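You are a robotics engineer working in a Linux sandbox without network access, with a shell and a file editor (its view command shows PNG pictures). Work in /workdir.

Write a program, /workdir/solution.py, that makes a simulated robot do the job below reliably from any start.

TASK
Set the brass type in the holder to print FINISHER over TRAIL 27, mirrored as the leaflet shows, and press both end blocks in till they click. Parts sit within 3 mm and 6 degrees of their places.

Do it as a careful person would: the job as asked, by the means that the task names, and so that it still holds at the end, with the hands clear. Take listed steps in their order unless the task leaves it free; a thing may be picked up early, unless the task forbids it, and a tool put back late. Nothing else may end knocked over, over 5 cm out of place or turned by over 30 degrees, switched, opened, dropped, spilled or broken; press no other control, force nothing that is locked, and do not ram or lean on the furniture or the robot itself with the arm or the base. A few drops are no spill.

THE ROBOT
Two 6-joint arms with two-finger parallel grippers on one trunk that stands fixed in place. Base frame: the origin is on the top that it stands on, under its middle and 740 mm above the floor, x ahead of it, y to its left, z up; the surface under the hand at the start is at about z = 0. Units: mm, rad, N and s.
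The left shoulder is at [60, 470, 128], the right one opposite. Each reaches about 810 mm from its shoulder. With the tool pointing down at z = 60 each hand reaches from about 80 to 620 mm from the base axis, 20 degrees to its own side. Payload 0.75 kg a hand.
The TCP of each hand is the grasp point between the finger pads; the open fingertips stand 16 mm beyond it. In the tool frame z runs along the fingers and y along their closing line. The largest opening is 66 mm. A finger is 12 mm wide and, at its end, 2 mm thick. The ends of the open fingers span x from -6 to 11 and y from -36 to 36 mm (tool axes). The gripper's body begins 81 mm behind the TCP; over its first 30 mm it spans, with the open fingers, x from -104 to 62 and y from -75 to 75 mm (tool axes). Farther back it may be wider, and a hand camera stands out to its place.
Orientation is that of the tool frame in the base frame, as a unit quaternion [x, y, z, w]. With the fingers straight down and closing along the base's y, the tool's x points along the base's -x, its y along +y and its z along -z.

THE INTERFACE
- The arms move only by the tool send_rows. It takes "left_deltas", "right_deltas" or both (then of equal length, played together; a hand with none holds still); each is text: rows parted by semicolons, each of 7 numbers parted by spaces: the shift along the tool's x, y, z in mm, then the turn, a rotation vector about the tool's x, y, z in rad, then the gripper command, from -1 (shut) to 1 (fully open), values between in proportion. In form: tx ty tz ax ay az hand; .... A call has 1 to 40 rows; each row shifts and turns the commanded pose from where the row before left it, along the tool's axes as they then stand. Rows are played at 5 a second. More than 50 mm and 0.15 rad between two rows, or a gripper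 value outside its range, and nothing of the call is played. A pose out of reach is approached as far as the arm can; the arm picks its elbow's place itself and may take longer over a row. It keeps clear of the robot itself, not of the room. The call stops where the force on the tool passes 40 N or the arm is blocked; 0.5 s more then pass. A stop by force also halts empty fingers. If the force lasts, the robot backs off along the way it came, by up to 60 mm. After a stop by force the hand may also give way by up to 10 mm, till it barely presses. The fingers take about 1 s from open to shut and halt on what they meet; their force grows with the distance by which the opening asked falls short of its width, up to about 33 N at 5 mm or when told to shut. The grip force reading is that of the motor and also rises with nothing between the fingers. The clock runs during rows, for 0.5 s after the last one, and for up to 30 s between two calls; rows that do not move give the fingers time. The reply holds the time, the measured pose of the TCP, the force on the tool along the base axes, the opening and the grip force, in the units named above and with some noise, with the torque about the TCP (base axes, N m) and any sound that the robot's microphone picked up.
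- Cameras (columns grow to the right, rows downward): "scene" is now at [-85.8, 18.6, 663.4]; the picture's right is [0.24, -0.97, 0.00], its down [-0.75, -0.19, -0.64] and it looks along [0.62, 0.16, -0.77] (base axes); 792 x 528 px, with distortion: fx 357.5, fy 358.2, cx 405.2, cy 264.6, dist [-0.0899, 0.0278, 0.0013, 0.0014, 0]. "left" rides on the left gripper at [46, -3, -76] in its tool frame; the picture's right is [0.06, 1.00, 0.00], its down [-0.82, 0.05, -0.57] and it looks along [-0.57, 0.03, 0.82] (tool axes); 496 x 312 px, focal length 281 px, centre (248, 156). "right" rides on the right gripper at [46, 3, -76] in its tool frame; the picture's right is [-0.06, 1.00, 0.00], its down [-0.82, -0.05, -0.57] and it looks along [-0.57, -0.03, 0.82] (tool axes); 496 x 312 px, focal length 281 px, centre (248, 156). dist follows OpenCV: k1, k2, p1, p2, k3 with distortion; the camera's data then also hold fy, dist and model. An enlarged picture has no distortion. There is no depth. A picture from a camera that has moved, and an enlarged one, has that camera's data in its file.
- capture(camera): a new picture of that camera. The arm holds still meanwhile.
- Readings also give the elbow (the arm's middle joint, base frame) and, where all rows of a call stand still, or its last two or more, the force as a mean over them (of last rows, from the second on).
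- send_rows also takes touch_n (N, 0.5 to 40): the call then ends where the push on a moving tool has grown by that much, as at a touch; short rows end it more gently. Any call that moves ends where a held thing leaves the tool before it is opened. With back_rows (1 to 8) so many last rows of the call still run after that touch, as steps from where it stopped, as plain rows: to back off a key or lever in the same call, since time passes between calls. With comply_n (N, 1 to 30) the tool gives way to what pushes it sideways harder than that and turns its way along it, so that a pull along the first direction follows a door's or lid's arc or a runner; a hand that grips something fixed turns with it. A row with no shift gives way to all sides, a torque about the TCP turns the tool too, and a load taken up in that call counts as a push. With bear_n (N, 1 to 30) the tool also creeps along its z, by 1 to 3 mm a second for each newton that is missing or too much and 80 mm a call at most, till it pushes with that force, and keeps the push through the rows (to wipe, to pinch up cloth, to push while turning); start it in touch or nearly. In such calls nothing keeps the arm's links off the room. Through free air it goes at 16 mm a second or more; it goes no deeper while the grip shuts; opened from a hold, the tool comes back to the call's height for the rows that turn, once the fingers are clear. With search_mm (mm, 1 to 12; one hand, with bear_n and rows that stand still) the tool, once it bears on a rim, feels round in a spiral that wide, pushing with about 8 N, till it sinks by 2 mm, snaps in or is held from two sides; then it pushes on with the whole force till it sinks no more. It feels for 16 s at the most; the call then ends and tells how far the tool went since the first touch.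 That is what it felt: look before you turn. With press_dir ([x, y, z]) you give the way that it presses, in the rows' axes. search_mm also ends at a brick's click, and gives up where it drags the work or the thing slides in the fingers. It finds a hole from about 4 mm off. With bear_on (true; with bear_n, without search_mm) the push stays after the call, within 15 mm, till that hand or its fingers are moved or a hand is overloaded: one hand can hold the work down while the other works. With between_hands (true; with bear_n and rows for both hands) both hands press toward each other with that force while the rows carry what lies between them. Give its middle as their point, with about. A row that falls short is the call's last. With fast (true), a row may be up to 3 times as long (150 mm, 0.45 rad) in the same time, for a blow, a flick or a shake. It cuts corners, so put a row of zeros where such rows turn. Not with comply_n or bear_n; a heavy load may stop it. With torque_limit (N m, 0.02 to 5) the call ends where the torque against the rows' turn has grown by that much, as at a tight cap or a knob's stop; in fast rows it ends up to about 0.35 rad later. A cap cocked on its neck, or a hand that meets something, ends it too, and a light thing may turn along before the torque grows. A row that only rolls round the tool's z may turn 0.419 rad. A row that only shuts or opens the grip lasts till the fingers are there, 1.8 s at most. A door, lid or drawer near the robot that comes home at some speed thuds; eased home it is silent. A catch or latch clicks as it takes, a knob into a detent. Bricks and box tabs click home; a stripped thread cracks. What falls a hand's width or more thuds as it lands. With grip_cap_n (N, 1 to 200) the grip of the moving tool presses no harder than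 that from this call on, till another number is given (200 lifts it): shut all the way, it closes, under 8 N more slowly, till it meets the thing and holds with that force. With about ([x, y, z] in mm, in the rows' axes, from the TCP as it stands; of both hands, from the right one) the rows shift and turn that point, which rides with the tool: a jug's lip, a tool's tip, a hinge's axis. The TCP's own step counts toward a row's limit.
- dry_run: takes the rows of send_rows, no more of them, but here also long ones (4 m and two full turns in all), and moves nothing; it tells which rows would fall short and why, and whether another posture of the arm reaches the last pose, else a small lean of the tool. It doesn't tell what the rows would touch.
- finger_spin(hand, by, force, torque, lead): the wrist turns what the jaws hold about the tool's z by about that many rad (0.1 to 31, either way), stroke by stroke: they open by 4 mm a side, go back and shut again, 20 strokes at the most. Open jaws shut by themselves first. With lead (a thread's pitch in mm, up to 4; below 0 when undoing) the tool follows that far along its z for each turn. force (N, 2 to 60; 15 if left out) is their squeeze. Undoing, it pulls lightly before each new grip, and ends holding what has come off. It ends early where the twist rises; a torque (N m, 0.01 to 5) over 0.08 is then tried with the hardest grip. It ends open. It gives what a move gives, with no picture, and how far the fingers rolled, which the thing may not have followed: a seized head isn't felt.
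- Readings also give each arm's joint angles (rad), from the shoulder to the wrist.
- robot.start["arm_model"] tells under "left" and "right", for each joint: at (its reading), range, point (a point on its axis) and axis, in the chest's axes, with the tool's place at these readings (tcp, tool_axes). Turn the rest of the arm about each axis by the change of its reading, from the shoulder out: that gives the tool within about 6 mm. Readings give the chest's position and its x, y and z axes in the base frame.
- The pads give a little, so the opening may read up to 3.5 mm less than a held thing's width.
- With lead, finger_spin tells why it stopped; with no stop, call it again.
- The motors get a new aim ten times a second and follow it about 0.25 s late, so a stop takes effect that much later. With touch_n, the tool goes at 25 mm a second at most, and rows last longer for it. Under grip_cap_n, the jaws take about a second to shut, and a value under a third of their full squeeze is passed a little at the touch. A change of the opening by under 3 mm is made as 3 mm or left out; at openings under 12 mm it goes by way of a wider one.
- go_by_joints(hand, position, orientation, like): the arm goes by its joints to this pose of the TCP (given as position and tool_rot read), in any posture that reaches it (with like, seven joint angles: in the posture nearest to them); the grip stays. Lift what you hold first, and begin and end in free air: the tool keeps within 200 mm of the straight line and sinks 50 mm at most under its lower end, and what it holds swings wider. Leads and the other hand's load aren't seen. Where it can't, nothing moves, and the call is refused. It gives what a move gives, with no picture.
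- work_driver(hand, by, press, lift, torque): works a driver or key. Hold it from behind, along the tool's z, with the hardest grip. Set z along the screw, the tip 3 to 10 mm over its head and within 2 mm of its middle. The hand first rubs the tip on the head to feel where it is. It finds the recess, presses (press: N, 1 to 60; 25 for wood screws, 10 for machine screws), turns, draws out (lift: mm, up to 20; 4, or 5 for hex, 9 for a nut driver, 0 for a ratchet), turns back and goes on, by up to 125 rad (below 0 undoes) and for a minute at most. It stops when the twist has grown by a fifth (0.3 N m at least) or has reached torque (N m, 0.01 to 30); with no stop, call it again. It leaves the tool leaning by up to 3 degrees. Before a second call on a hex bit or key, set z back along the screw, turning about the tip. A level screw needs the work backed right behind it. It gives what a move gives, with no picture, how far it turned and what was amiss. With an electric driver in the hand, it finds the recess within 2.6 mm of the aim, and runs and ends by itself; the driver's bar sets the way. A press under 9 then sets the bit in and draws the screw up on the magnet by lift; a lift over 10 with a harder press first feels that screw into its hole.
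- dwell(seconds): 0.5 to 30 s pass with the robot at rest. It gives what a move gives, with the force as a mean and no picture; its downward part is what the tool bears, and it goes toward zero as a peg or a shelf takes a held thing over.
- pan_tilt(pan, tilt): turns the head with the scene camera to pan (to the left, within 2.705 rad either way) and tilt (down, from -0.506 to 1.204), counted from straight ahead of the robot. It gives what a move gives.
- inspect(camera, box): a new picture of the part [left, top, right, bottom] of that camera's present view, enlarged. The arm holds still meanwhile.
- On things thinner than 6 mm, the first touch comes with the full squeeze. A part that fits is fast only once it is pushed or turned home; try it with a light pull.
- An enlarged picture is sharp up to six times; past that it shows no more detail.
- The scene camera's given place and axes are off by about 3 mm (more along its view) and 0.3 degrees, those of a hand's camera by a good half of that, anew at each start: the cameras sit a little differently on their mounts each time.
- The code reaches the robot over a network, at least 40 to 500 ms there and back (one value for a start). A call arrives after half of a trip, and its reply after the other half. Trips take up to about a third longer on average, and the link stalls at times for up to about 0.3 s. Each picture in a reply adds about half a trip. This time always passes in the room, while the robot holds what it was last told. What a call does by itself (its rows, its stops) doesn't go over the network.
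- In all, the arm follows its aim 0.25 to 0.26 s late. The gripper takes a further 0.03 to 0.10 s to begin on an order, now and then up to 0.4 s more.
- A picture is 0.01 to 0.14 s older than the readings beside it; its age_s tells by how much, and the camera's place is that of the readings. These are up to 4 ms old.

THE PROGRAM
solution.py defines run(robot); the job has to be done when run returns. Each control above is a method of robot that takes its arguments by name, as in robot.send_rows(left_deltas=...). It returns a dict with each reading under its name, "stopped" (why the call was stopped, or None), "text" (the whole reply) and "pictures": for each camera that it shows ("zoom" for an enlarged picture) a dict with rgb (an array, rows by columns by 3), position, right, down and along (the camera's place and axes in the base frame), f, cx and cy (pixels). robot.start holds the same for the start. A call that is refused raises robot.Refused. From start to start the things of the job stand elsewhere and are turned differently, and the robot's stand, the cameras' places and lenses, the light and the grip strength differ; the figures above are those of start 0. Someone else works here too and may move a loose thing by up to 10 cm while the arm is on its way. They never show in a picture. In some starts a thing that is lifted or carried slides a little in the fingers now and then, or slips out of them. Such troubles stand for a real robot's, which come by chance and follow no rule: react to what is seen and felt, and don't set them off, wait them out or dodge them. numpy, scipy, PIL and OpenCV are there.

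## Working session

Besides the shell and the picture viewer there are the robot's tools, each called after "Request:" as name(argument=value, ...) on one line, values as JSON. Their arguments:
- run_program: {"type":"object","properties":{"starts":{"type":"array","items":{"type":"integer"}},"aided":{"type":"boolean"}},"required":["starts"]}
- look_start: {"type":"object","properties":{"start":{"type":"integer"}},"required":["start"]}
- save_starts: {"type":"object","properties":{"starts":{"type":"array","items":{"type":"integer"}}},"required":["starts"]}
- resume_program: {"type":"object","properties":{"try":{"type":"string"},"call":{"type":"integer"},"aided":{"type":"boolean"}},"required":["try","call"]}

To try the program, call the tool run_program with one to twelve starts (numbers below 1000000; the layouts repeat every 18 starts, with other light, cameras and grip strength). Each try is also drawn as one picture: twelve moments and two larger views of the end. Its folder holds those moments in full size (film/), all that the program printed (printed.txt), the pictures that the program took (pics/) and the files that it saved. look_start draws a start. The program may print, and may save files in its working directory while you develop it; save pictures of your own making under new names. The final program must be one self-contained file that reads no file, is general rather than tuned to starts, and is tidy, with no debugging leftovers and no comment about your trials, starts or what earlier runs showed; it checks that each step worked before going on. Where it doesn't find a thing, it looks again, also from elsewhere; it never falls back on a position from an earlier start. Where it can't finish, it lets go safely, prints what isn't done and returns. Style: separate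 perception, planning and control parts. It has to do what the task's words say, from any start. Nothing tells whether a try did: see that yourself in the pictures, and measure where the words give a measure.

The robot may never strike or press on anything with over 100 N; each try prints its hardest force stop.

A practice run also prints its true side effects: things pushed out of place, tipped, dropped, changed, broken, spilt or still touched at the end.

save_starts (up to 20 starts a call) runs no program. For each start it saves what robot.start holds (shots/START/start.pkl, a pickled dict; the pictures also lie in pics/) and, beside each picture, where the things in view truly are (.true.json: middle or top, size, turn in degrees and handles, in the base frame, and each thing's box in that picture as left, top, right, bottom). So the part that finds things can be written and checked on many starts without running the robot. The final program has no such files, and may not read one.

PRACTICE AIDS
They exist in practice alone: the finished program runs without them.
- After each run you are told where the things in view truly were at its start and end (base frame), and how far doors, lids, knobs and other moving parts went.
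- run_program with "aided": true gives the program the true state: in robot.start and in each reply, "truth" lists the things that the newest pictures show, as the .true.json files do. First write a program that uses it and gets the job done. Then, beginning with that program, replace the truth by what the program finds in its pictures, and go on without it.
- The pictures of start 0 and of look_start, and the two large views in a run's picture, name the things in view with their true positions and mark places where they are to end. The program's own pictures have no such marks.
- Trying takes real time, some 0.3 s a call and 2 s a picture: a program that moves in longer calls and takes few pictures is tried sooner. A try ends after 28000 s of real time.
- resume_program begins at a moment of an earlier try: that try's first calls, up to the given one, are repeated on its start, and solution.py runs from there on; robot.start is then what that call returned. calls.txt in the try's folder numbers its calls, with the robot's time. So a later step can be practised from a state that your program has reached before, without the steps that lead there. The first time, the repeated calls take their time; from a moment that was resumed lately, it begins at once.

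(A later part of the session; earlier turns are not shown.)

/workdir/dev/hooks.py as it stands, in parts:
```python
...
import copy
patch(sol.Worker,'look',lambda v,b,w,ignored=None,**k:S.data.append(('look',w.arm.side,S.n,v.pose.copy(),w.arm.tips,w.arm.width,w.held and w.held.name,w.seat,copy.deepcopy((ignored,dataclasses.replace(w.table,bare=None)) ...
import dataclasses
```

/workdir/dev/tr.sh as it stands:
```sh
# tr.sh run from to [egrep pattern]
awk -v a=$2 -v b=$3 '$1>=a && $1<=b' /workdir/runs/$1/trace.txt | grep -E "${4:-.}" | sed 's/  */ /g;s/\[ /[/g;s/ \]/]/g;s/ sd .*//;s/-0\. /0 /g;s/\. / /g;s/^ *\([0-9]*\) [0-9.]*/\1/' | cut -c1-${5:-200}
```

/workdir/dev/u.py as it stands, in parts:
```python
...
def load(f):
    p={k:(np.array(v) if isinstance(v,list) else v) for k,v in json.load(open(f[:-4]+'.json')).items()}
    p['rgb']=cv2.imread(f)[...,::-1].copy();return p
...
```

View /workdir/runs/017_start9/film.png

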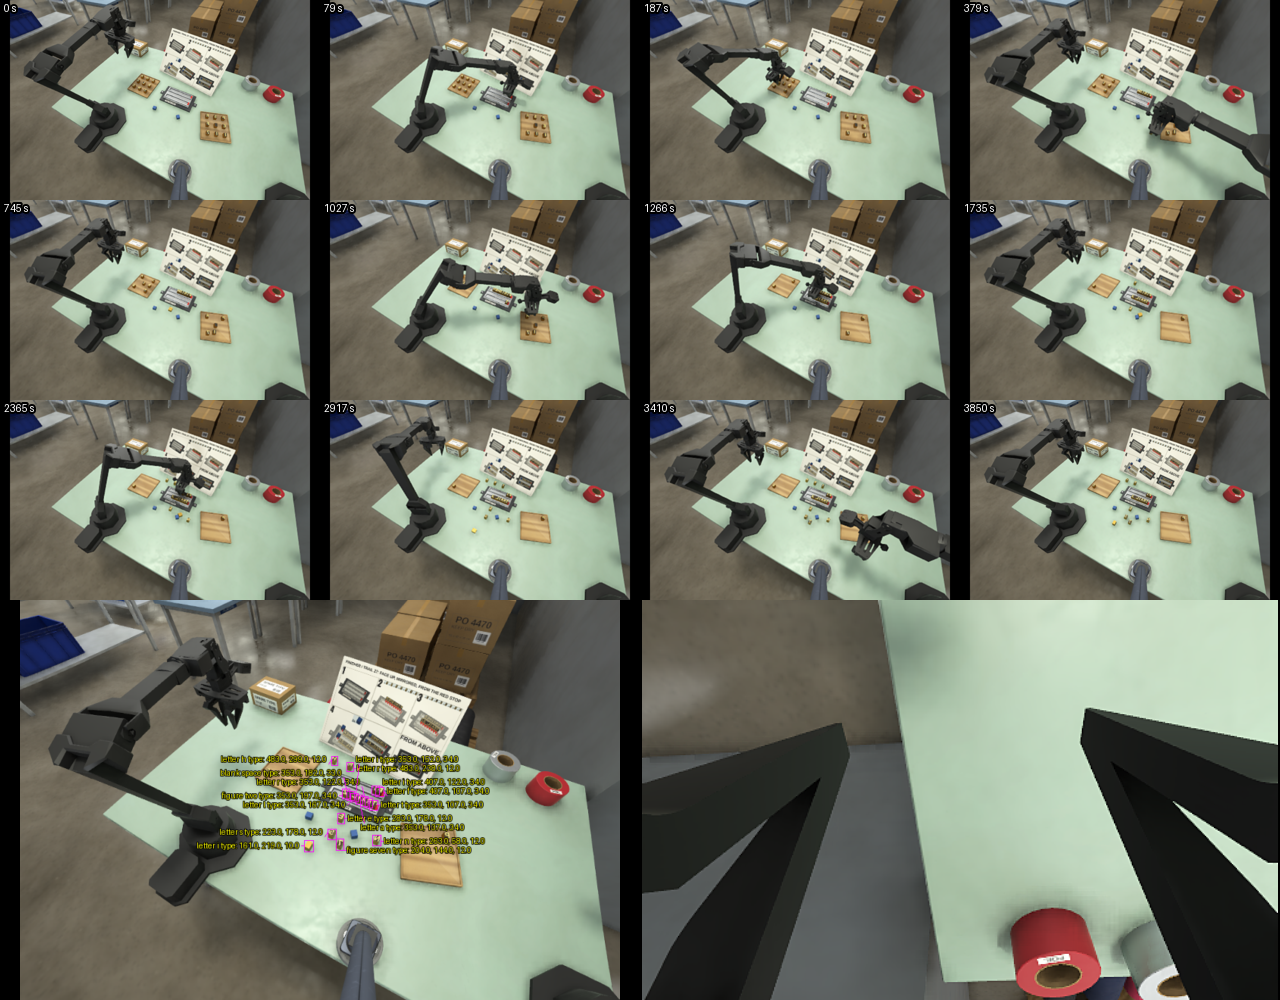

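```bash
cd /workdir && ls -l runs/017_start9 | grep -v fallen; du -sh runs/017_start*; df -h . | tail -1; cd dev; python3 -c "
import pickle,sol
try: print(len(pickle.load(open('../runs/017_start9/data.pkl','rb'))))
except Exception as e: print(repr(e))"; sh tr.sh 017_start9 0 1000 'LINE|SURVEY' 420; cat pm.py u.py replay.py; ls ../runs/017_start9/pics | wc -l;  ls ../runs/017_start9/pics | tail -3
```

```text
total 810884
-rw-r--r-- 1 agent agent     41497 Jan  1  1970 calls.txt
-rw-r--r-- 1 agent agent 453689179 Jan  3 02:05 data.pkl
drwxr-xr-x 2 agent agent      4096 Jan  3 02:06 film
-rw-r--r-- 1 agent agent   1432532 Jan  1  1970 film.png
drwxr-xr-x 2 agent agent     69632 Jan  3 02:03 pics
-rw-r--r-- 1 agent agent       780 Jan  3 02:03 printed.txt
-rw-r--r-- 1 agent agent   5410266 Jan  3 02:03 replies.pkl
-rw-r--r-- 1 agent agent        91 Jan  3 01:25 solution.py
-rw-r--r-- 1 agent agent    165771 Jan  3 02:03 trace.txt
620M	runs/017_start0
187M	runs/017_start10
382M	runs/017_start5
1022M	runs/017_start9
/dev/vda        252G  5.0G   77G   7% /
EOFError('Ran out of input')
14 SURVEY [377.4 171.8] leaf [590.1 183.7 119.2] trays 2 bare 365 strays [(None, 371, 466, 14)] 19 'A'(424,467,-92) 'H'(423,422,-91) '2'(423,377,-92) 'L'(374,423,-92) 'R'(373,378,-91) 'T'(323,380,-92) 'R'(326,-27,-72) '#'(242,266,6) '#'(250,119,127) '5'(325,470,-92) 'N'(324,425,-91) 'S'(340,-70,-71) 'P'(353,-113,-72) 'F'(278,-43,-72) ' '(292,-86,-72) 'E'(306,-128,-72) '7'(231,-58,-71) 'I'(245,-101,-72) 'I'(259,-144,-
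230 SURVEY [377.4 171.8] leaf [590.1 183.7 119.2] trays 2 bare 355 strays [(None, 245, -84, 14)] 18 'A'(424,467,-91) '2'(423,377,-91) 'L'(374,423,-91) 'R'(373,378,-91) 'T'(323,380,-92) 'R'(326,-27,-72) '#'(242,266,6) '#'(250,119,127) 'F'(405,109,-90) 'I'(406,124,-90) 'N'(405,139,-91) 'I'(406,154,-90) 'S'(405,170,-90) 'H'(405,184,-90) '5'(325,470,-91) 'P'(353,-113,-72) ' '(292,-85,-72) '7'(231,-58,-71)
256 LINE F(-0.0,0.9,0) I(0.0,1.1,0) N(0.0,0.9,-1) I(-0.1,1.1,0) S(-0.5,0.8,0) H(-0.4,0.8,-0)
284 SURVEY [377.4 171.8] leaf [590.1 183.7 119.2] trays 2 bare 351 strays [] 19 'A'(424,467,-91) '2'(423,377,-91) 'L'(374,423,-91) 'R'(373,378,-91) 'T'(323,380,-92) 'R'(326,-27,-72) '#'(242,266,6) '#'(250,119,127) 'F'(405,109,-90) 'I'(406,124,-90) 'N'(405,139,-91) 'I'(406,154,-90) 'S'(405,170,-90) 'H'(405,184,-90) '5'(325,470,-91) 'P'(353,-113,-72) ' '(292,-85,-72) '7'(231,-58,-71) 'I'(250,-88,-74)
298 LINE F(-0.0,0.9,0) I(0.0,1.1,0) N(0.0,0.9,-0) I(-0.3,1.1,-0) S(-0.5,0.8,0) H(-0.4,0.8,-0)
319 SURVEY [377.4 171.8] leaf [590.1 183.7 119.2] trays 2 bare 351 strays [] 19 'A'(424,467,-91) '2'(423,377,-91) 'L'(374,423,-91) 'R'(373,378,-91) 'T'(323,380,-92) 'R'(326,-27,-72) '#'(242,266,6) '#'(250,119,127) 'F'(405,109,-90) 'I'(406,124,-90) 'N'(405,139,-90) 'I'(406,154,-90) 'S'(405,170,-90) 'H'(405,184,-90) '5'(325,470,-91) 'P'(353,-113,-72) ' '(292,-85,-72) '7'(231,-58,-71) 'I'(250,-88,-74)
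333 LINE F(-0.0,0.9,0) I(0.0,1.1,0) N(0.0,0.9,-0) I(-0.3,1.1,-0) S(-0.5,0.8,0) H(-0.4,0.8,-0)
353 SURVEY [377.4 171.8] leaf [590.1 183.7 119.2] trays 2 bare 349 strays [] 19 'A'(424,467,-91) '2'(423,377,-91) 'L'(374,423,-91) 'R'(373,378,-91) 'T'(323,380,-92) 'R'(326,-27,-72) '#'(242,266,6) '#'(250,119,127) 'F'(405,109,-90) 'I'(406,124,-90) 'N'(405,139,-90) 'I'(406,154,-90) 'S'(405,170,-90) 'H'(405,184,-90) '5'(325,470,-91) 'P'(353,-113,-72) ' '(292,-85,-72) '7'(231,-58,-71) 'I'(250,-88,-74)
367 LINE F(-0.0,0.9,0) I(0.0,1.1,0) N(0.0,0.9,-0) I(-0.2,1.1,-0) S(-0.5,0.8,-0) H(-0.4,0.8,-0)
392 SURVEY [377.4 171.8] leaf [590.1 183.7 119.2] trays 2 bare 354 strays [] 19 'A'(424,467,-91) '2'(423,377,-91) 'L'(374,423,-91) 'R'(373,378,-91) 'T'(323,380,-92) 'R'(326,-27,-72) '#'(242,266,6) '#'(250,119,127) 'F'(405,109,-90) 'I'(406,124,-90) 'N'(405,139,-91) 'I'(406,154,-90) 'S'(405,170,-90) 'H'(405,184,-90) '5'(325,470,-91) 'P'(353,-113,-72) ' '(292,-85,-72) '7'(231,-58,-71) 'I'(250,-88,-74)
410 LINE F(-0.0,0.9,0) I(0.0,1.1,0) N(0.0,0.9,-1) I(-0.1,1.1,0) S(-0.5,0.8,0) H(-0.4,0.8,-0)
440 SURVEY [377.4 171.8] leaf [590.1 183.7 119.2] trays 2 bare 358 strays [] 19 'A'(424,467,-91) '2'(423,377,-91) 'L'(374,423,-91) 'R'(373,378,-91) 'T'(323,380,-92) 'R'(326,-27,-72) '#'(242,266,6) '#'(250,119,127) 'F'(405,109,-90) 'I'(406,124,-90) 'N'(405,139,-90) 'I'(406,154,-90) 'S'(405,170,-90) 'H'(405,184,-90) '5'(325,470,-91) 'P'(353,-113,-72) ' '(292,-85,-72) '7'(231,-58,-71) 'I'(250,-88,-74)
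476 LINE F(-0.0,0.9,0) I(0.0,1.1,0) N(0.0,0.9,-0) I(-0.3,1.1,0) S(-0.5,0.8,0) H(-0.4,0.8,-0)
715 SURVEY [377.4 171.8] leaf [590.1 183.7 119.2] trays 2 bare 358 strays [('#', 246, 122, 14), (None, 396, 123, 32)] 17 '#'(242,266,6) 'F'(405,109,-90) 'N'(405,139,-90) 'S'(405,169,-90) 'H'(405,184,-90) 'E'(405,199,-90) 'R'(405,214,-90) 'T'(351,109,-90) 'R'(351,124,-90) 'A'(351,139,-91) 'I'(351,154,-90) 'L'(351,169,-90) ' '(351,184,-90) '2'(351,199,-89) '5'(325,470,-91) 'P'(354,-113,-72) 'I'(405,154,-90)
785 LINE F(0.0,0.8,0)
785 LINE T(0.1,1.1,0) R(0.2,0.9,-0) A(0.1,0.9,-1) I(-0.3,0.7,0) L(-0.3,0.5,0) (-0.0,0.9,-0) 2(-0.4,0.4,1)
814 SURVEY [377.4 171.8] leaf [590.1 183.7 119.2] trays 2 bare 346 strays [(None, 394, 123, 32)] 18 '#'(242,266,6) 'N'(405,139,-90) 'S'(405,169,-90) 'H'(405,184,-89) 'R'(405,215,-90) '#'(247,123,-55) 'E'(279,179,-90) 'F'(405,109,-90) 'T'(351,109,-90) 'R'(351,124,-90) 'A'(351,139,-91) 'I'(351,154,-90) 'L'(351,169,-90) ' '(351,184,-90) '2'(351,199,-89) '5'(325,470,-91) 'P'(354,-113,-72) 'I'(405,154,-90)
872 LINE F(0.0,0.8,0)
872 LINE T(0.1,1.1,0) R(0.2,0.9,-0) A(0.1,0.9,-1) I(-0.2,0.7,0) L(-0.2,0.5,0) (-0.0,0.9,-0) 2(-0.4,0.4,1)
901 SURVEY [377.4 171.8] leaf [590.1 183.7 119.2] trays 2 bare 349 strays [(None, 394, 123, 32), (None, 396, 153, 32)] 17 '#'(242,266,6) 'N'(405,139,-90) 'S'(405,169,-90) 'H'(405,184,-89) '#'(247,123,-55) 'E'(279,179,-90) 'R'(478,239,-90) 'F'(405,109,-90) 'T'(351,109,-90) 'R'(351,124,-90) 'A'(351,139,-91) 'I'(351,154,-90) 'L'(351,169,-90) ' '(351,184,-90) '2'(351,199,-89) '5'(325,470,-91) 'P'(354,-113,-72)
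972 LINE F(-0.0,0.8,0)
972 LINE T(0.1,1.1,0) R(0.2,0.9,-0) A(0.1,0.9,-1) I(-0.3,0.7,0) L(-0.2,0.5,0) (-0.0,0.9,-0) 2(-0.4,0.5,1)
"python3 pm.py cols width run:call,call ... [crop=l,t,r,b]"
import sys,u,cv2,numpy as np,os
cols,w=int(sys.argv[1]),int(sys.argv[2]);ims=[];crop=None
if os.path.exists('/tmp/a.png'): os.remove('/tmp/a.png')
for a in sys.argv[3:]:
    if a.startswith('crop='): crop=[int(x) for x in a[5:].split(',')];continue
    d,c=a.split(':');P=u.picfiles(d)
    for n in c.split(','):
        im=cv2.imread(P[int(n)])
        if crop: im=im[crop[1]:crop[3],crop[0]:crop[2]]
        im=cv2.resize(im,(w,ims[0].shape[0] if ims else w*im.shape[0]//im.shape[1]),interpolation=cv2.INTER_CUBIC);cv2.putText(im,d[4:]+':'+n,(3,14),0,.5,(0,255,255));ims.append(im)
while len(ims)%cols: ims.append(ims[0]*0)
cv2.imwrite('/tmp/a.png',np.vstack([np.hstack(ims[i:i+cols]) for i in range(0,len(ims),cols)]))
import json,numpy as np,cv2
from scipy.spatial.transform import Rotation as Rot
np.set_printoptions(precision=2,suppress=True,linewidth=200)
def load(f):
    p={k:(np.array(v) if isinstance(v,list) else v) for k,v in json.load(open(f[:-4]+'.json')).items()}
    p['rgb']=cv2.imread(f)[...,::-1].copy();return p
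def back(p,uv,z):
    K=np.array([[p['f'],0,p['cx']],[0,p.get('fy',p['f']),p['cy']],[0,0,1]])
    n=cv2.undistortPoints(np.array(uv,float).reshape(-1,1,2),K,np.array(p.get('dist',np.zeros(5)))).reshape(-1,2)
    d=n[:,:1]*p['right']+n[:,1:]*p['down']+p['along']
    return p['position']+d*((z-p['position'][2])/d[:,2:])
def plots(fn,panels,cols=3,W=420,H=300):
    "panels: list of (title,[(x,y),...],line)"
    ims=[];C=[(200,0,0),(0,0,220),(0,150,0),(0,140,220),(150,0,150),(100,100,100),(150,150,0)]
    for P in panels:
        t,S=P[:2];im=np.full((H,W,3),255,np.uint8)
        X=np.concatenate([s[0] for s in S]);Y=np.concatenate([s[1] for s in S]);x0,x1,y0,y1=X.min(),X.max()+1e-9,Y.min(),Y.max()+1e-9
        f=lambda x,y:(int(45+(x-x0)/(x1-x0)*(W-55)),int(H-20-(y-y0)/(y1-y0)*(H-40)))
        if y0<0<y1: cv2.line(im,f(x0,0),f(x1,0),(200,200,200))
        if x0<0<x1: cv2.line(im,f(0,y0),f(0,y1),(200,200,200))
        for i,s in enumerate(S):
            pts=[f(x,y) for x,y in zip(*s)]
            for q in pts: cv2.circle(im,q,2,C[i%7],-1)
            if len(P)>2: cv2.polylines(im,[np.array(pts)],False,C[i%7])
        for s,q in ((t,(60,12)),('%.3g'%y1,(0,22)),('%.3g'%y0,(0,H-20)),('%.3g'%x0,(40,H-4)),('%.3g'%x1,(W-45,H-4))): cv2.putText(im,s,q,0,.4,(0,0,0))
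        ims.append(im)
    while len(ims)%cols: ims.append(ims[0]*0+255)
    cv2.imwrite(fn,np.vstack([np.hstack(ims[i:i+cols]) for i in range(0,len(ims),cols)]))
def replies(d):
    import pickle
    f=open(f'/workdir/runs/{d}/replies.pkl','rb');st=pickle.load(f);L=[]
    try:
        while 1:L.append(pickle.load(f))
    except Exception: pass
    return st,L
def picfiles(d):
    "call number -> picture file"
    import glob
    st,L=replies(d);F=sorted(glob.glob(f'/workdir/runs/{d}/pics/*.png'),key=lambda f:int(f.split('/')[-1].split('_')[0]));F=[f for f in F if '/000_' not in f]
    L=[x for x in L if not isinstance(x[2],str)]
    return dict(zip([i+1 for i,x in enumerate(L) if x[0] in('inspect','capture')],F))
def views(d,calls=None):
    "call -> (kw,picture,last readings)"
    st,L=replies(d);P=picfiles(d);last=st;out={}
    for i,(k,kw,r) in enumerate([x for x in L if not isinstance(x[2],str)]):
        if k in('inspect','capture'):
            if calls is None or i+1 in calls:
                p=dict(list(r['pictures'].values())[0]);p['rgb']=cv2.imread(P[i+1])[...,::-1];out[i+1]=(kw,p,last)
        else: last=r
    return out
def draw(v,E,box=None,k=3):
    import sol
    im=cv2.resize(np.clip(v.rgb,0,255).astype(np.uint8)[...,::-1],None,fx=k,fy=k,interpolation=cv2.INTER_CUBIC)
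    e,n,t,f=sol.match_edges(v,E,1)
    for q,ok,tt in zip(v.project(e[:,:3]),f,t):
        q=tuple(int(x) for x in (q+.5)*k);cv2.circle(im,q,1,(0,255,0) if ok else (0,0,255),-1)
        if ok: cv2.line(im,q,tuple(int(x) for x in (tt+.5)*k),(255,0,255))
    if box is None: return im
    if np.ndim(box)==0: c=v.project(E[:,:3]).mean(0).astype(int);box=(c[0]-box,c[1]-box,c[0]+box,c[1]+box)
    im=cv2.copyMakeBorder(im,600,600,600,600,0);return im[600+k*box[1]:600+k*box[3],600+k*box[0]:600+k*box[2]]
def save(ims,cols):
    ims=list(ims)
    while len(ims)%cols: ims.append(ims[0]*0)
    cv2.imwrite('/tmp/a.png',np.vstack([np.hstack(ims[i:i+cols]) for i in range(0,len(ims),cols)]))
import sys,u,cv2,pickle,wrap
class End(BaseException): pass
class R:
    class Refused(Exception): pass
    def __init__(s,d,stop=10**9):
        s.start,s.L=u.replies(d);s.P=u.picfiles(d);s.i=0;s.stop=stop
    def __getattr__(s,k):
        def call(**kw):
            if s.i>=len(s.L) or wrap.S.n>=s.stop: raise End()
            k2,kw2,r=s.L[s.i];s.i+=1
            if k2!=k: print('diverged',s.i,k,k2);raise End()
            if isinstance(r,str): raise s.Refused(r)
            wrap.S.n+=1;r=dict(r);r['pictures']={n:dict(p,rgb=cv2.imread(s.P[wrap.S.n])[...,::-1]) for n,p in r['pictures'].items()} if wrap.S.n in s.P else {}
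            return r
        return call
def replay(d,stop=10**9):
    wrap.S.n=0;wrap.S.data=[]
    try: wrap.main(R(d,stop),rec=False)
    except End: pass
    return wrap.S.job
if __name__=='__main__':
    for d in sys.argv[1:]: replay(d);pickle.dump(wrap.S.data,open(f'/workdir/runs/{d}/data.pkl','wb'))
1832
997_zoom.png
999_zoom.json
999_zoom.png
```

```bash
cd /workdir && rm runs/017_start*/data.pkl; cd dev; sed -i 's/dataclasses.replace(w.table,bare=None)/dataclasses.replace(w.table,bare=None,strays=[])/' hooks.py; sed -n '700,716p' ../runs/017_start9/calls.txt | tr '\n' ';'; sh tr.sh 017_start9 700 716 'confirm'; python3 pm.py 2 700 017_start9:708,709,710,711
```

```text
700 1316.2 s send_rows;701 1316.5 s inspect;702 1320.4 s send_rows;703 1321.4 s send_rows;704 1322.7 s send_rows;705 1329.2 s send_rows;706 1330.3 s go_by_joints;707 1330.6 s inspect;708 1331.1 s inspect;709 1331.6 s inspect;710 1332.1 s inspect;711 1332.8 s inspect;712 1333.4 s inspect;713 1333.8 s inspect;714 1334.3 s inspect;715 1334.8 s inspect;716 1344.3 s send_rows;710 confirm '#' None s0.45 l0.84
710 confirm 'I' None s0.52 l0.86
710 confirm 'I' None s0.55 l0.85
710 confirm '#' None s0.45 l0.88
711 confirm 'I' None s0.54 l0.87
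712 confirm '#' None s0.44 l0.85
```

View /tmp/a.png

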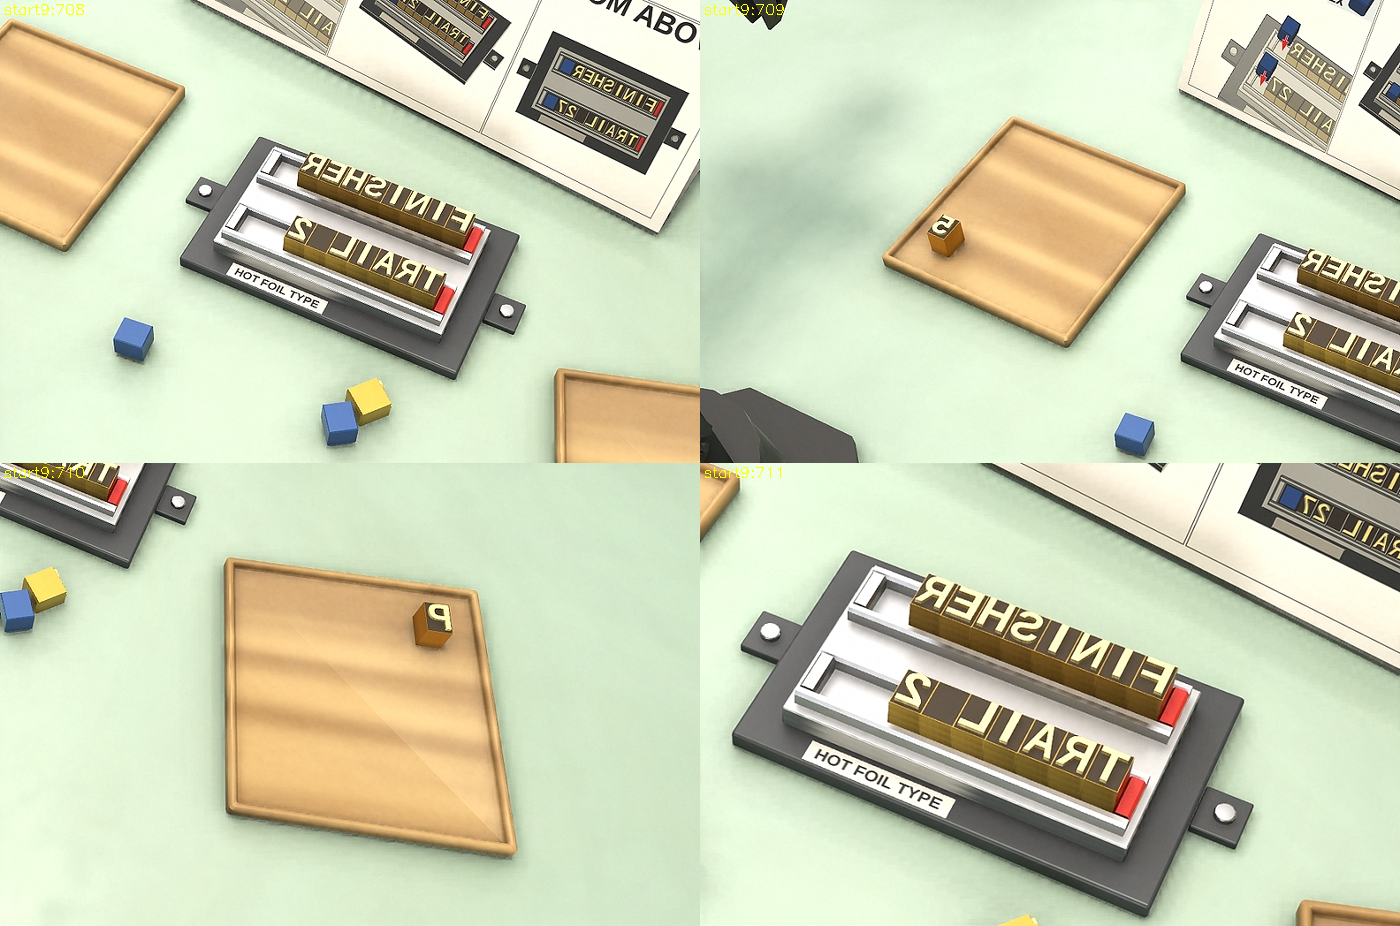

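```bash
cd /workdir/dev; sh tr.sh 017_start9 1549 1606 . 150 | head -60; echo; sh tr.sh 017_start9 0 9999 'passed its' 120; for s in 0 5 10; do echo == $s; sh tr.sh 017_start$s 0 9999 'TAKE.*None|FALLEN|PLAN|SETBACK|TAKE.*#|cpu' 130; done
```

```text
1549 jump r [0.3 -0.4 0.6 0.1 0.2 -0.2]
1549 TAKE left 'I' [478.6 179.7 10.5] up [0 0 1.] -> [404.5 124.1 20.] up [0 0 1.] pitch -0/0 36.0 final
1550 glide l [478.6 179.7 68.] miss [1 0.5 0.2 0.1 0.1 -0.] F24
1551 loc n40 s1.00 [0 0.1 -0.1 0.1 0 0.]
1551 confirm 'I' [-0.5 1.4 -1.2 0 0 0.6] s1.00 l0.94
1552 glide l [480 180.2 27.8] miss [0.1 -0.5 -0.3 0.3 0.3 0.1] F8
1553 loc n31 s0.97 [0.3 0.1 -0.3 0 0 -0.]
1553 confirm 'I' [-0.1 0.2 -1 0 0 0.2] s1.00 l0.93
1554 glide l [480.2 180.3 9.7] miss [-0.1 -0.6 0 0 0.1 0.2] F8
1555 grip 0.0 w 18.9 f 32.8
1556 glide l [479.4 180.3 68.] miss [-0.2 0 0.8 0.1 0 -0.1] F9
1557 held [-0.1 0 -0.1 -0.] n81 s1.00
1557 loc n34 s1.00 [0.4 0 -0.1 0 -0.1 0.]
1557 SET_TYPE left 
1558 glide l [404.5 127.7 68.] miss [0.8 -0.3 0.4 0.1 -0.1 -0.4] F26
1559 held [-0.2 0 -0.1 -0.1] n81 s1.00
1559 loc n147 s1.00 [-0.1 0.3 0.4 0.2 -0.1 0.1]
1560 glide l [404.6 127.8 43.9] miss [-0.9 0.5 -10 -0.6 -0.7 -0.1] F19
1561 held [-0.3 0 -0.2 -0.2] n81 s0.86
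1561 loc n136 s1.00 [-0.6 0.1 0.3 0.1 0 0.1]
1562 glide l [404.6 127.9 42.8] miss [-1.2 1.7 -10.9 -1 -0.7 0.] F19
1563 glide l [404.6 127.9 42.8] miss [-1.4 1.7 -10.8 -1 -0.8 0.1] F20
1564 glide l [404.6 127.9 42.8] miss [-1.4 2 -10.9 -1 -1 -0.2] F19
1565 glide l [404.6 127.9 42.8] miss [-1.4 2 -11 -1.1 -0.8 -0.] F19
1566 glide l [404.6 127.9 42.8] miss [-1.4 2 -11 -1 -0.9 -0.1] F22
1567 glide l [404.6 127.9 42.8] miss [-1.5 2.1 -11 -1 -0.9 -0.1] F23
1568 glide l [404.6 127.9 42.8] miss [-1.5 2.1 -11 -1 -0.9 -0.1] F22
1569 glide l [404.6 127.9 42.8] miss [-1.5 2.1 -11 -1 -0.9 -0.1] F26
1570 touch l [404.6 127.9 33.8] miss [-2.8 2.8 -17.3 -1.4 -1.4 -0.] F31
1571 held [0.5 0 -4.3 -0.5] n81 s0.84
1571 loc n133 s1.00 [0.3 0.4 0.1 0.1 -0.1 0.]
1571 offset [-1.1 2.6 23.2]
1572 glide l [404.6 127 39.7] miss [-2.5 2.3 -11.3 -1.1 -1.1 -0.2] F23
1573 held [0.5 0 -4.3 -0.5] n81 s0.86
1573 loc n134 s1.00 [-0.1 0 0.1 0 0 0.]
1574 glide l [404.6 127 38.7] miss [-2.4 2.5 -12.2 -1 -1.1 -0.2] F28
1575 glide l [404.6 127 38.7] miss [-2.6 2.5 -12 -1.1 -1.1 -0.2] F29
1576 glide l [404.6 127 38.7] miss [-2.5 2.6 -12 -1.1 -1.1 -0.2] F29
1577 glide l [404.6 127 38.7] miss [-2.7 2.5 -11.5 -1.1 -1.2 -0.2] F27
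1578 glide l [404.6 127 38.7] miss [-2.6 2.3 -11.5 -1.1 -1.1 -0.2] F30
1579 glide l [404.6 127 38.7] miss [-2.2 2.1 -11.4 -1 -1 -0.2] F31
1580 glide l [404.6 127 38.7] miss [-2.4 2.2 -11.2 -1.1 -1.1 -0.2] F34
1581 glide l [404.6 127 38.7] miss [-2.4 2.2 -11.1 -1 -1 -0.3] F32
1582 TEXT send_rows stopped in row 10 (left hand): the force on the tool passed its limit at 40 N (the readings are from after the stop); the commande
1582 touch l [404.6 127 29.7] miss [-3.5 2.8 -12.8 -1.1 -1.2 -0.2] F9
1583 held [1 0.2 -12.7 -0.8] n81 s0.64
1583 loc n117 s0.99 [0 0 0.1 0 0 0.]
1583 offset [-0.8 2.9 23.2]
1584 glide l [404.4 126.4 31.3] miss [-2.8 2.9 -11.3 -1 -1 -0.3] F28
1585 held [1 0.2 -12.7 -0.8] n81 s0.86
1585 loc n117 s1.00 [0 0.1 0.1 0 0 0.]
1586 glide l [404.4 126.4 30.3] miss [-2.8 2.9 -12.1 -0.9 -1 -0.3] F34
1587 glide l [404.4 126.4 30.3] miss [-2.8 2.9 -12.1 -0.9 -1 -0.3] F38
1588 TEXT send_rows stopped in row 5 (left hand): the force on the tool passed its limit at 41 N (the readings are from after the stop); the commanded
1588 glide l [404.4 126.4 30.3] miss [-3.1 3 -11.9 -1 -1.1 -0.3] F6
1589 glide l [404.4 126.4 30.3] miss [-2.8 3 -12.2 -1 -1 -0.4] F33
1590 glide l [404.4 126.4 30.3] miss [-2.7 3 -12.2 -1 -1 -0.4] F40
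1591 TEXT send_rows stopped in row 4 (left hand): the force on the tool passed its limit at 40 N (the readings are from after the stop); the commanded
1591 glide l [404.4 126.4 30.3] miss [-3.1 3.2 -12.1 -1.1 -1.1 -0.2] F10
1592 glide l [404.4 126.4 30.3] miss [-2.8 3 -12.2 -1.1 -1.1 -0.4] F39

1582 TEXT send_rows stopped in row 10 (left hand): the force on the tool passed its limit at 40 N (the readings are from
1588 TEXT send_rows stopped in row 5 (left hand): the force on the tool passed its limit at 41 N (the readings are from 
1591 TEXT send_rows stopped in row 4 (left hand): the force on the tool passed its limit at 40 N (the readings are from 
1594 TEXT send_rows stopped in row 5 (left hand): the force on the tool passed its limit at 40 N (the readings are from 
1597 TEXT send_rows stopped in row 6 (left hand): the force on the tool passed its limit at 49 N (the readings are from 
1601 TEXT send_rows stopped in row 5 (left hand): the force on the tool passed its limit at 40 N (the readings are from 
1602 TEXT send_rows stopped in row 6 (left hand): the force on the tool passed its limit at 42 N (the readings are from 
1602 SETBACK the left arm was stopped in row 6 (left hand): the force on the tool passed its limit at 42 N (the readings
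== 0
296 SETBACK the left arm was stopped in row 6 (left hand): the held thing left the tool
316 FALLEN 5 0.94 ('A', [456.8, 462.0, 16.5], [0.0, 0.0, 1.0])
386 SETBACK the left arm was stopped in row 6 (left hand): the held thing left the tool
407 FALLEN 5 1.02 (None, [400.6, 394.3, 13.3], [1.0, -0.01, 0.0])
407 TAKE left None [400.6 394.3 13.3] up [1 0 0.] -> [440 296.4 2.6] up [0.3 0 0.9] pitch -40/30 36.0 
442 FALLEN 5 0.67 ('L', [438.9, 292.8, 10.5], [0.0, 0.0, 1.0])
551 TAKE left '#' [184.2 261.2 10.] up [0 0 1.] -> [200 180 0.] up [0 0 1.] pitch 10/10 34.0 
567 TAKE left '#' [199.4 181.1 10.] up [0 0 1.] -> [359.4 233.6 20.] up [0 0 1.] pitch -0/0 36.0 final
590 TAKE left '#' [465.6 89.8 10.] up [0 0 1.] -> [305.2 233.3 20.] up [0 0 1.] pitch -10/-10 36.0 final
620 cpu 41.146758993999995
== 5
155 SETBACK the left arm was stopped in row 9 (left hand): the held thing left the tool
181 FALLEN 5 1.22 (None, [177.6, 88.9, 5.2], [1.0, -0.0, -0.02])
181 TAKE left None [177.6 88.9 5.2] up [1 0 -0.] -> [160 76.4 2.6] up [0.3 0 0.9] pitch -41/30 36.0 
222 FALLEN 3 0.81 ('I', [160.9, 78.6, 10.5], [0.0, 0.0, 1.0])
594 TAKE left '#' [370.9 106.8 10.] up [0 0 1.] -> [309.4 134.9 20.] up [0 0 1.] pitch 0/0 36.0 final
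602 SETBACK the left arm was stopped in row 7 (left hand): the held thing left the tool
627 FALLEN 5 1.05 ('#', [360.6, 101.9, 9.4], [-0.8, -0.0, 0.61])
627 TAKE left '#' [360.6 101.9 9.4] up [-0.8 0 0.6] -> [400 120 0.] up [0 0 1.] pitch 23/-30 28.0 
640 SETBACK the fingers did not get round an end block
663 FALLEN 5 1.05 ('#', [360.6, 102.0, 9.6], [-0.79, 0.01, 0.61])
663 TAKE left '#' [360.6 102 9.6] up [-0.8 0 0.6] -> [400 120 0.] up [0 0 1.] pitch 22/-30 28.0 
709 FALLEN 5 1.24 ('#', [397.0, 121.0, 10.0], [0.0, 0.0, 1.0])
709 TAKE left '#' [397 121 10.] up [0 0 1.] -> [309.4 134.9 20.] up [0 0 1.] pitch 0/0 36.0 final
738 TAKE left '#' [101.7 285.3 10.] up [0 0 1.] -> [140 120 0.] up [0 0 1.] pitch 30/30 36.0 
755 TAKE left '#' [138.4 119.2 10.] up [0 0 1.] -> [255.2 134.8 20.] up [0 0 1.] pitch 0/0 36.0 final
786 cpu 56.109256715
== 10
205 SETBACK the right arm was stopped in row 6 (right hand): the held thing left the tool
225 FALLEN 5 1.07 ('E', [180.0, -161.7, 16.5], [0.0, 0.0, 1.0])
232 SETBACK the right arm was stopped in row 6 (right hand): the held thing left the tool
252 FALLEN 5 1.07 ('E', [179.9, -163.6, 16.5], [0.0, 0.0, 1.0])
275 SETBACK the E is not where it was
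292 FALLEN 2 0.99 ('E', [80.7, 52.3, 10.5], [0.0, 0.0, 1.0])
540 TAKE left '#' [193.3 266.7 10.] up [0 0 1.] -> [303.3 129.4 20.] up [0 0 1.] pitch -10/-10 36.0 final
558 SETBACK an end block is not where it was
564 TAKE left '#' [305.7 129.7 30.] up [0 0 1.] -> [380 100 0.] up [0 0 1.] pitch 0/-0 36.0 
586 TAKE left '#' [377.3 99.1 10.] up [0 0 1.] -> [303.3 129.4 20.] up [0 0 1.] pitch -0/0 36.0 final
611 TAKE right '#' [401.3 -56.6 10.] up [0 0 1.] -> [160 40 0.] up [0 0 1.] pitch 0/-0 34.0 
629 TAKE left '#' [160.3 40 10.] up [0 0 1.] -> [249.1 129.6 20.] up [0 0 1.] pitch -0/0 36.0 final
658 cpu 45.717043988
```

```bash
cd /workdir/dev; sh tr.sh 017_start5 627 641 . 120 | grep -v LINE; echo;  sh tr.sh 017_start5 664 690 . 120 | head -32; echo; sh tr.sh 017_start10 552 558 . 120; python3 pm.py 3 496 017_start5:629,631,667 017_start10:554,558 017_start0:442
```

```text
627 FALLEN 5 1.05 ('#', [360.6, 101.9, 9.4], [-0.8, -0.0, 0.61])
627 TAKE left '#' [360.6 101.9 9.4] up [-0.8 0 0.6] -> [400 120 0.] up [0 0 1.] pitch 23/-30 28.0 
628 glide l [342.8 85.1 68.] miss [-2 1.1 -0.3 -0.4 -0.5 -0.4] F22
629 loc n299 s0.96 [-0.1 -0.1 0.1 -0.2 0 -0.1]
629 confirm_fallen [0.5 0 0.]
630 glide l [355.9 97 26.5] miss [-2.2 -0.1 -0.9 0 -0.1 -0.1] F6
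631 glide l [355.9 97 26.5] miss [-0.9 -0.1 -0.5 0.1 -0.1 -0.2] F15
632 loc n150 s0.98 [0.3 0.4 0.3 0 0 0.]
632 confirm_fallen [-0.5 0 0.]
633 glide l [360.2 101.5 10.8] miss [2.2 3 -6.1 -0.8 0 -0.1] F14
634 glide l [360.2 101.5 10.8] miss [2.7 3.5 -4.7 -1 0.2 0.2] F18
635 glide l [360.2 101.5 10.8] miss [2.8 2.8 -4.5 -0.8 0.1 0.2] F11
636 glide l [360.2 101.5 10.8] miss [3.1 2.9 -4.2 -0.7 0.2 0.] F11
637 glide l [360.2 101.5 10.8] miss [3.2 2.9 -4.2 -0.7 0.2 0.] F12
638 glide l [360.2 101.5 10.8] miss [3.2 2.9 -4.2 -0.7 0.2 -0.] F11
639 glide l [360.2 101.5 10.8] miss [3.2 2.8 -4.2 -0.7 0.2 0.2] F16
640 glide l [360.2 101.5 10.8] miss [3.2 2.7 -4.1 -0.7 0.1 0.1] F14
640 SETBACK the fingers did not get round an end block
641 glide l [346.6 85.9 68.] miss [-2.3 0.4 -2.7 -0.2 -0.4 -0.3] F8

664 glide l [342.9 85.6 68.] miss [-0.8 -1.6 -0.4 -0.1 -0.3 0.] F19
665 loc n301 s0.96 [-0.2 0.2 -0.1 -0.1 0 -0.2]
665 confirm_fallen [0.5 0 0.]
666 glide l [354.9 96.3 29.9] miss [-1.8 -2.2 2.1 0.4 0 0.4] F5
667 glide l [354.9 96.3 29.9] miss [-0.7 -0.2 -0.4 0.1 -0.2 0.] F8
668 loc n166 s0.98 [0.3 0 0.3 -0.1 0 0.]
668 confirm_fallen [-0.5 0 0.]
669 glide l [359.2 100.7 14.2] miss [2.4 1.4 -3.5 -0.5 0.2 0.3] F14
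670 glide l [359.2 100.7 14.2] miss [2.6 1.9 -2.5 -0.5 0.3 0.2] F18
671 glide l [359.2 100.7 14.2] miss [2.6 2 -2.5 -0.6 0.3 0.2] F13
672 glide l [359.2 100.7 14.2] miss [2.6 1.9 -2.5 -0.5 0.3 0.2] F11
673 glide l [359.2 100.7 14.2] miss [2.4 1.8 -2.4 -0.5 0.1 0.1] F17
674 glide l [359.2 100.7 14.2] miss [2.4 1.8 -2.4 -0.5 0.1 0.1] F18
675 glide l [359.2 100.7 14.2] miss [2.4 1.8 -2.4 -0.5 0.1 0.1] F23
676 glide l [359.2 100.7 14.2] miss [2.4 1.7 -2.4 -0.5 0.1 0.1] F24
677 grip 0.0 w 19.0 f 24.2
678 glide l [360.5 101.1 68.] miss [-6.6 0.1 -0.2 0.5 -0.6 0.] F10
679 loc n205 s0.95 [-0.1 0.1 -0.2 0 -0.1 -0.2]
679 PUT_DOWN left 
680 glide l [400 125.8 68.] miss [-1.5 -1.7 -1 0.1 0.1 0.5] F18
681 loc n143 s1.00 [0.3 0.3 1 0.1 0 0.2]
682 glide l [400 125.8 22.2] miss [3.7 -3.2 5.1 0.7 0.3 -0.7] F5
683 loc n33 s1.00 [0.3 0 -0.3 0 0 -0.]
684 touch l [400 125.8 14.2] miss [0.8 -2.6 1.5 0.6 0.1 -1.2] F9
685 grip 28.0 w 27.9 f 0.0
686 glide l [398.3 159.5 68.] miss [0.4 -2.2 -1.7 -0.4 0.1 -0.2] F8
687 glide l [299.9 540 200.] miss [0.7 1 2.7 0 0.8 -0.1] F12
688 jump l [0.6 0.8 2.3 0.1 0.8 -0.2]

552 held [-1.2 0.1 -0.8 -10.3] n135 s0.86
552 loc n336 s0.89 [-0.1 0.2 0.7 0 -0.2 0.]
553 touch l [303.2 130.5 33.] miss [-0.3 -0.2 -0.6 -0.1 0.1 0.2] F6
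554 held [-0.2 0 -2.1 -14.1] n106 s0.71
554 loc n358 s0.92 [-0.1 0.1 -0.2 0 -0.2 0.]
554 offset [-1.8 -0.2 3.9]
555 touch l [303.3 129.1 31.] miss [0.6 0.2 -1.3 -0.1 0.4 0.1] F14
556 grip 30.0 w 30.0 f 0.0
557 glide l [303.3 138.8 68.] miss [-0.6 0.2 -1.9 -0.2 -0.1 0.2] F9
558 loc n378 s0.88 [-0.6 -0.3 0.4 0 -0.1 0.1]
558 confirm '#' None s0.59 l0.98
558 SETBACK an end block is not where it wasTraceback (most recent call last):
  File "/workdir/dev/pm.py", line 9, in <module>
    im=cv2.imread(P[int(n)])
                  ~^^^^^^^^
KeyError: 631
```

```bash
cd /workdir/dev; python3 pm.py 3 496 017_start5:629,632,668 017_start10:554,558 017_start0:442
```

```text
(no output)
```

View /tmp/a.png

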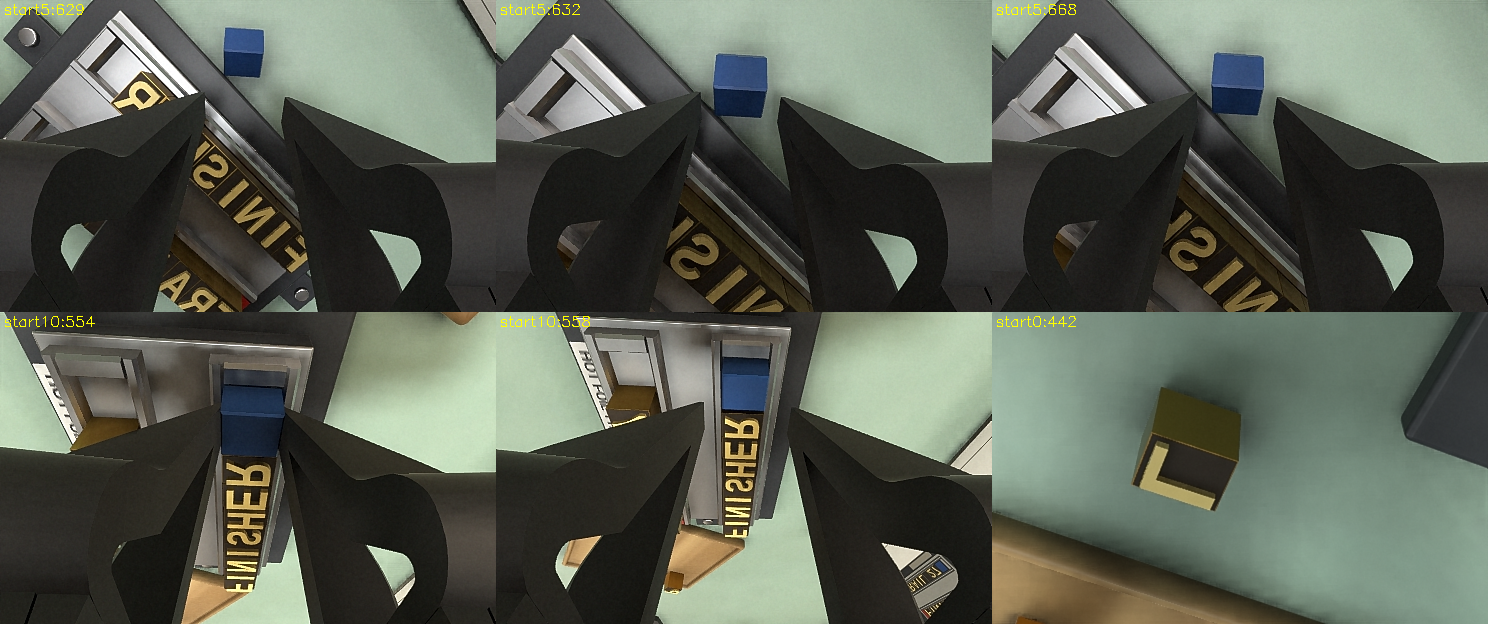

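```bash
cd /workdir/dev; cat ed.py; cat > st.py <<'E'
"confirm statistics from traces"
import sys,re,glob,collections,numpy as np
D=collections.defaultdict(list)
for f in sum((glob.glob(f'/workdir/runs/{r}*/trace.txt') for r in sys.argv[1:]),[]):
    ph=''
    for l in open(f):
        w=l.split()
        if len(w)<3: continue
        if w[2] in('TAKE','PUT_DOWN','SET_TYPE','SET_BLOCK','jump'): ph=w[2]
        if w[2]=='TAKE': nm=re.search(r"(None|'.')",l).group(1);nm=nm if nm in("' '","'#'","'I'") else 'glyph'
        m=re.search(r"confirm '(.)' (.*) s([\d.]+) l(-?[\d.]+)",l)
        if m and ph!='jump':
            k=m.group(1) if m.group(1) in ' #I' else 'glyph'
            D[ph,k,'sup'].append((float(m.group(3)),f.split('/')[3],w[0]))
            if k not in ' #': D[ph,k,'lik'].append((float(m.group(4)),f.split('/')[3],w[0]))
        m=re.search(r"held .* s([\d.]+)",l)
        if m and w[2]=='held': D['held',nm,'sup'].append((float(m.group(1)),f.split('/')[3],w[0]))
for k in sorted(D):
    v=sorted(D[k]);print(*k,len(v),'med',v[len(v)//2][0],' '.join('%.2f(%s:%s)'%(a,b.replace('start',''),c) for a,b,c in v[:3]))
E
python3 st.py 017
```

```text
import glob
def F(n): return glob.glob('/workdir/src/%s_*.py'%n)[0]
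def sub(n,*pairs):
    p=F(n);s=open(p).read()
    for a,b in zip(pairs[::2],pairs[1::2]):
        assert s.count(a)==1,(p,a,s.count(a));s=s.replace(a,b)
    open(p,'w').write(s)
def block(n,a,b,new):
    p=F(n);s=open(p).read();i=s.index(a);j=s.index(b,i+1) if b else len(s);open(p,'w').write(s[:i]+new+s[j:])
PUT_DOWN   sup 4 med 0.89 0.83(017_9:653) 0.88(017_5:518) 0.89(017_10:481)
PUT_DOWN # sup 4 med 1.0 0.85(017_10:627) 0.98(017_10:580) 1.00(017_0:567)
PUT_DOWN I lik 8 med 0.92 0.90(017_5:143) 0.90(017_9:74) 0.91(017_0:60)
PUT_DOWN I sup 8 med 1.0 1.00(017_0:354) 1.00(017_0:60) 1.00(017_10:113)
PUT_DOWN glyph lik 18 med 0.95 0.91(017_5:265) 0.91(017_9:151) 0.92(017_9:209)
PUT_DOWN glyph sup 18 med 1.0 0.99(017_10:309) 0.99(017_9:151) 1.00(017_0:137)
SET_BLOCK # sup 7 med 0.73 0.59(017_10:558) 0.61(017_0:609) 0.67(017_5:774)
SET_TYPE   sup 4 med 0.86 0.74(017_9:674) 0.81(017_5:543) 0.86(017_10:502)
SET_TYPE I lik 12 med 0.98 0.97(017_0:379) 0.97(017_10:75) 0.97(017_5:480)
SET_TYPE I sup 12 med 0.96 0.90(017_0:379) 0.91(017_0:119) 0.94(017_0:81)
SET_TYPE glyph lik 47 med 0.97 0.95(017_0:288) 0.96(017_0:226) 0.96(017_0:531)
SET_TYPE glyph sup 47 med 0.98 0.89(017_0:466) 0.89(017_5:438) 0.91(017_0:184)
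TAKE   sup 16 med 1.0 0.96(017_9:657) 0.99(017_5:505) 1.00(017_0:470)
TAKE # sup 24 med 1.0 0.73(017_10:566) 0.79(017_5:742) 0.81(017_10:568)
TAKE I lik 46 med 0.94 0.85(017_5:131) 0.87(017_5:149) 0.88(017_10:101)
TAKE I sup 46 med 1.0 0.94(017_9:1281) 0.99(017_10:99) 0.99(017_9:1283)
TAKE glyph lik 144 med 0.94 0.03(017_10:275) 0.84(017_9:697) 0.85(017_5:574)
TAKE glyph sup 144 med 1.0 0.00(017_10:275) 0.71(017_9:976) 0.71(017_9:978)
held ' ' sup 33 med 0.96 0.57(017_0:501) 0.65(017_9:645) 0.79(017_5:536)
held '#' sup 40 med 0.93 0.57(017_5:749) 0.59(017_5:751) 0.61(017_5:763)
held 'I' sup 98 med 1.0 0.37(017_0:348) 0.64(017_9:1583) 0.84(017_9:1571)
held glyph sup 302 med 1.0 0.56(017_9:984) 0.63(017_10:376) 0.70(017_5:409)
```

```bash
cd /workdir/dev; sh tr.sh 017_start5 745 772 'held|SET|PUT' 120;  sh tr.sh 017_start0 342 354 'held|SET|PUT' 120; sh tr.sh 017_start0 494 506 'held|SET|PUT' 120; python3 pm.py 4 380 crop=130,20,370,200 017_start5:749,763,765 017_start0:501,348,350,609 017_start10:376
```

```text
747 held [1.5 0.1 -1 30.1] n106 s0.99
747 PUT_DOWN left 
749 held [1.5 0 -1 30.1] n106 s0.57
751 held [1.5 0 -1 30.2] n106 s0.59
763 held [0.2 0 -2.5 -1.] n143 s0.61
763 SET_BLOCK left 
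765 held [0.2 0 -2.5 -1.] n135 s0.96
767 held [1.1 0 -3.2 -4.4] n135 s0.83
770 held [0.5 0.1 -2.6 -2.2] n135 s0.82
346 held [-0.1 -0.1 0.3 0.1] n81 s1.00
346 PUT_DOWN right 
348 held [0.4 -0.1 1.1 1.] n65 s0.37
350 held [0.4 -0.1 1.1 1.] n81 s1.00
501 held [0.3 0.1 1 1.3] n95 s0.57
501 SET_TYPE left 
503 held [0.4 0 1 1.2] n95 s0.96
505 held [0.4 0 1.1 1.2] n95 s0.95
```

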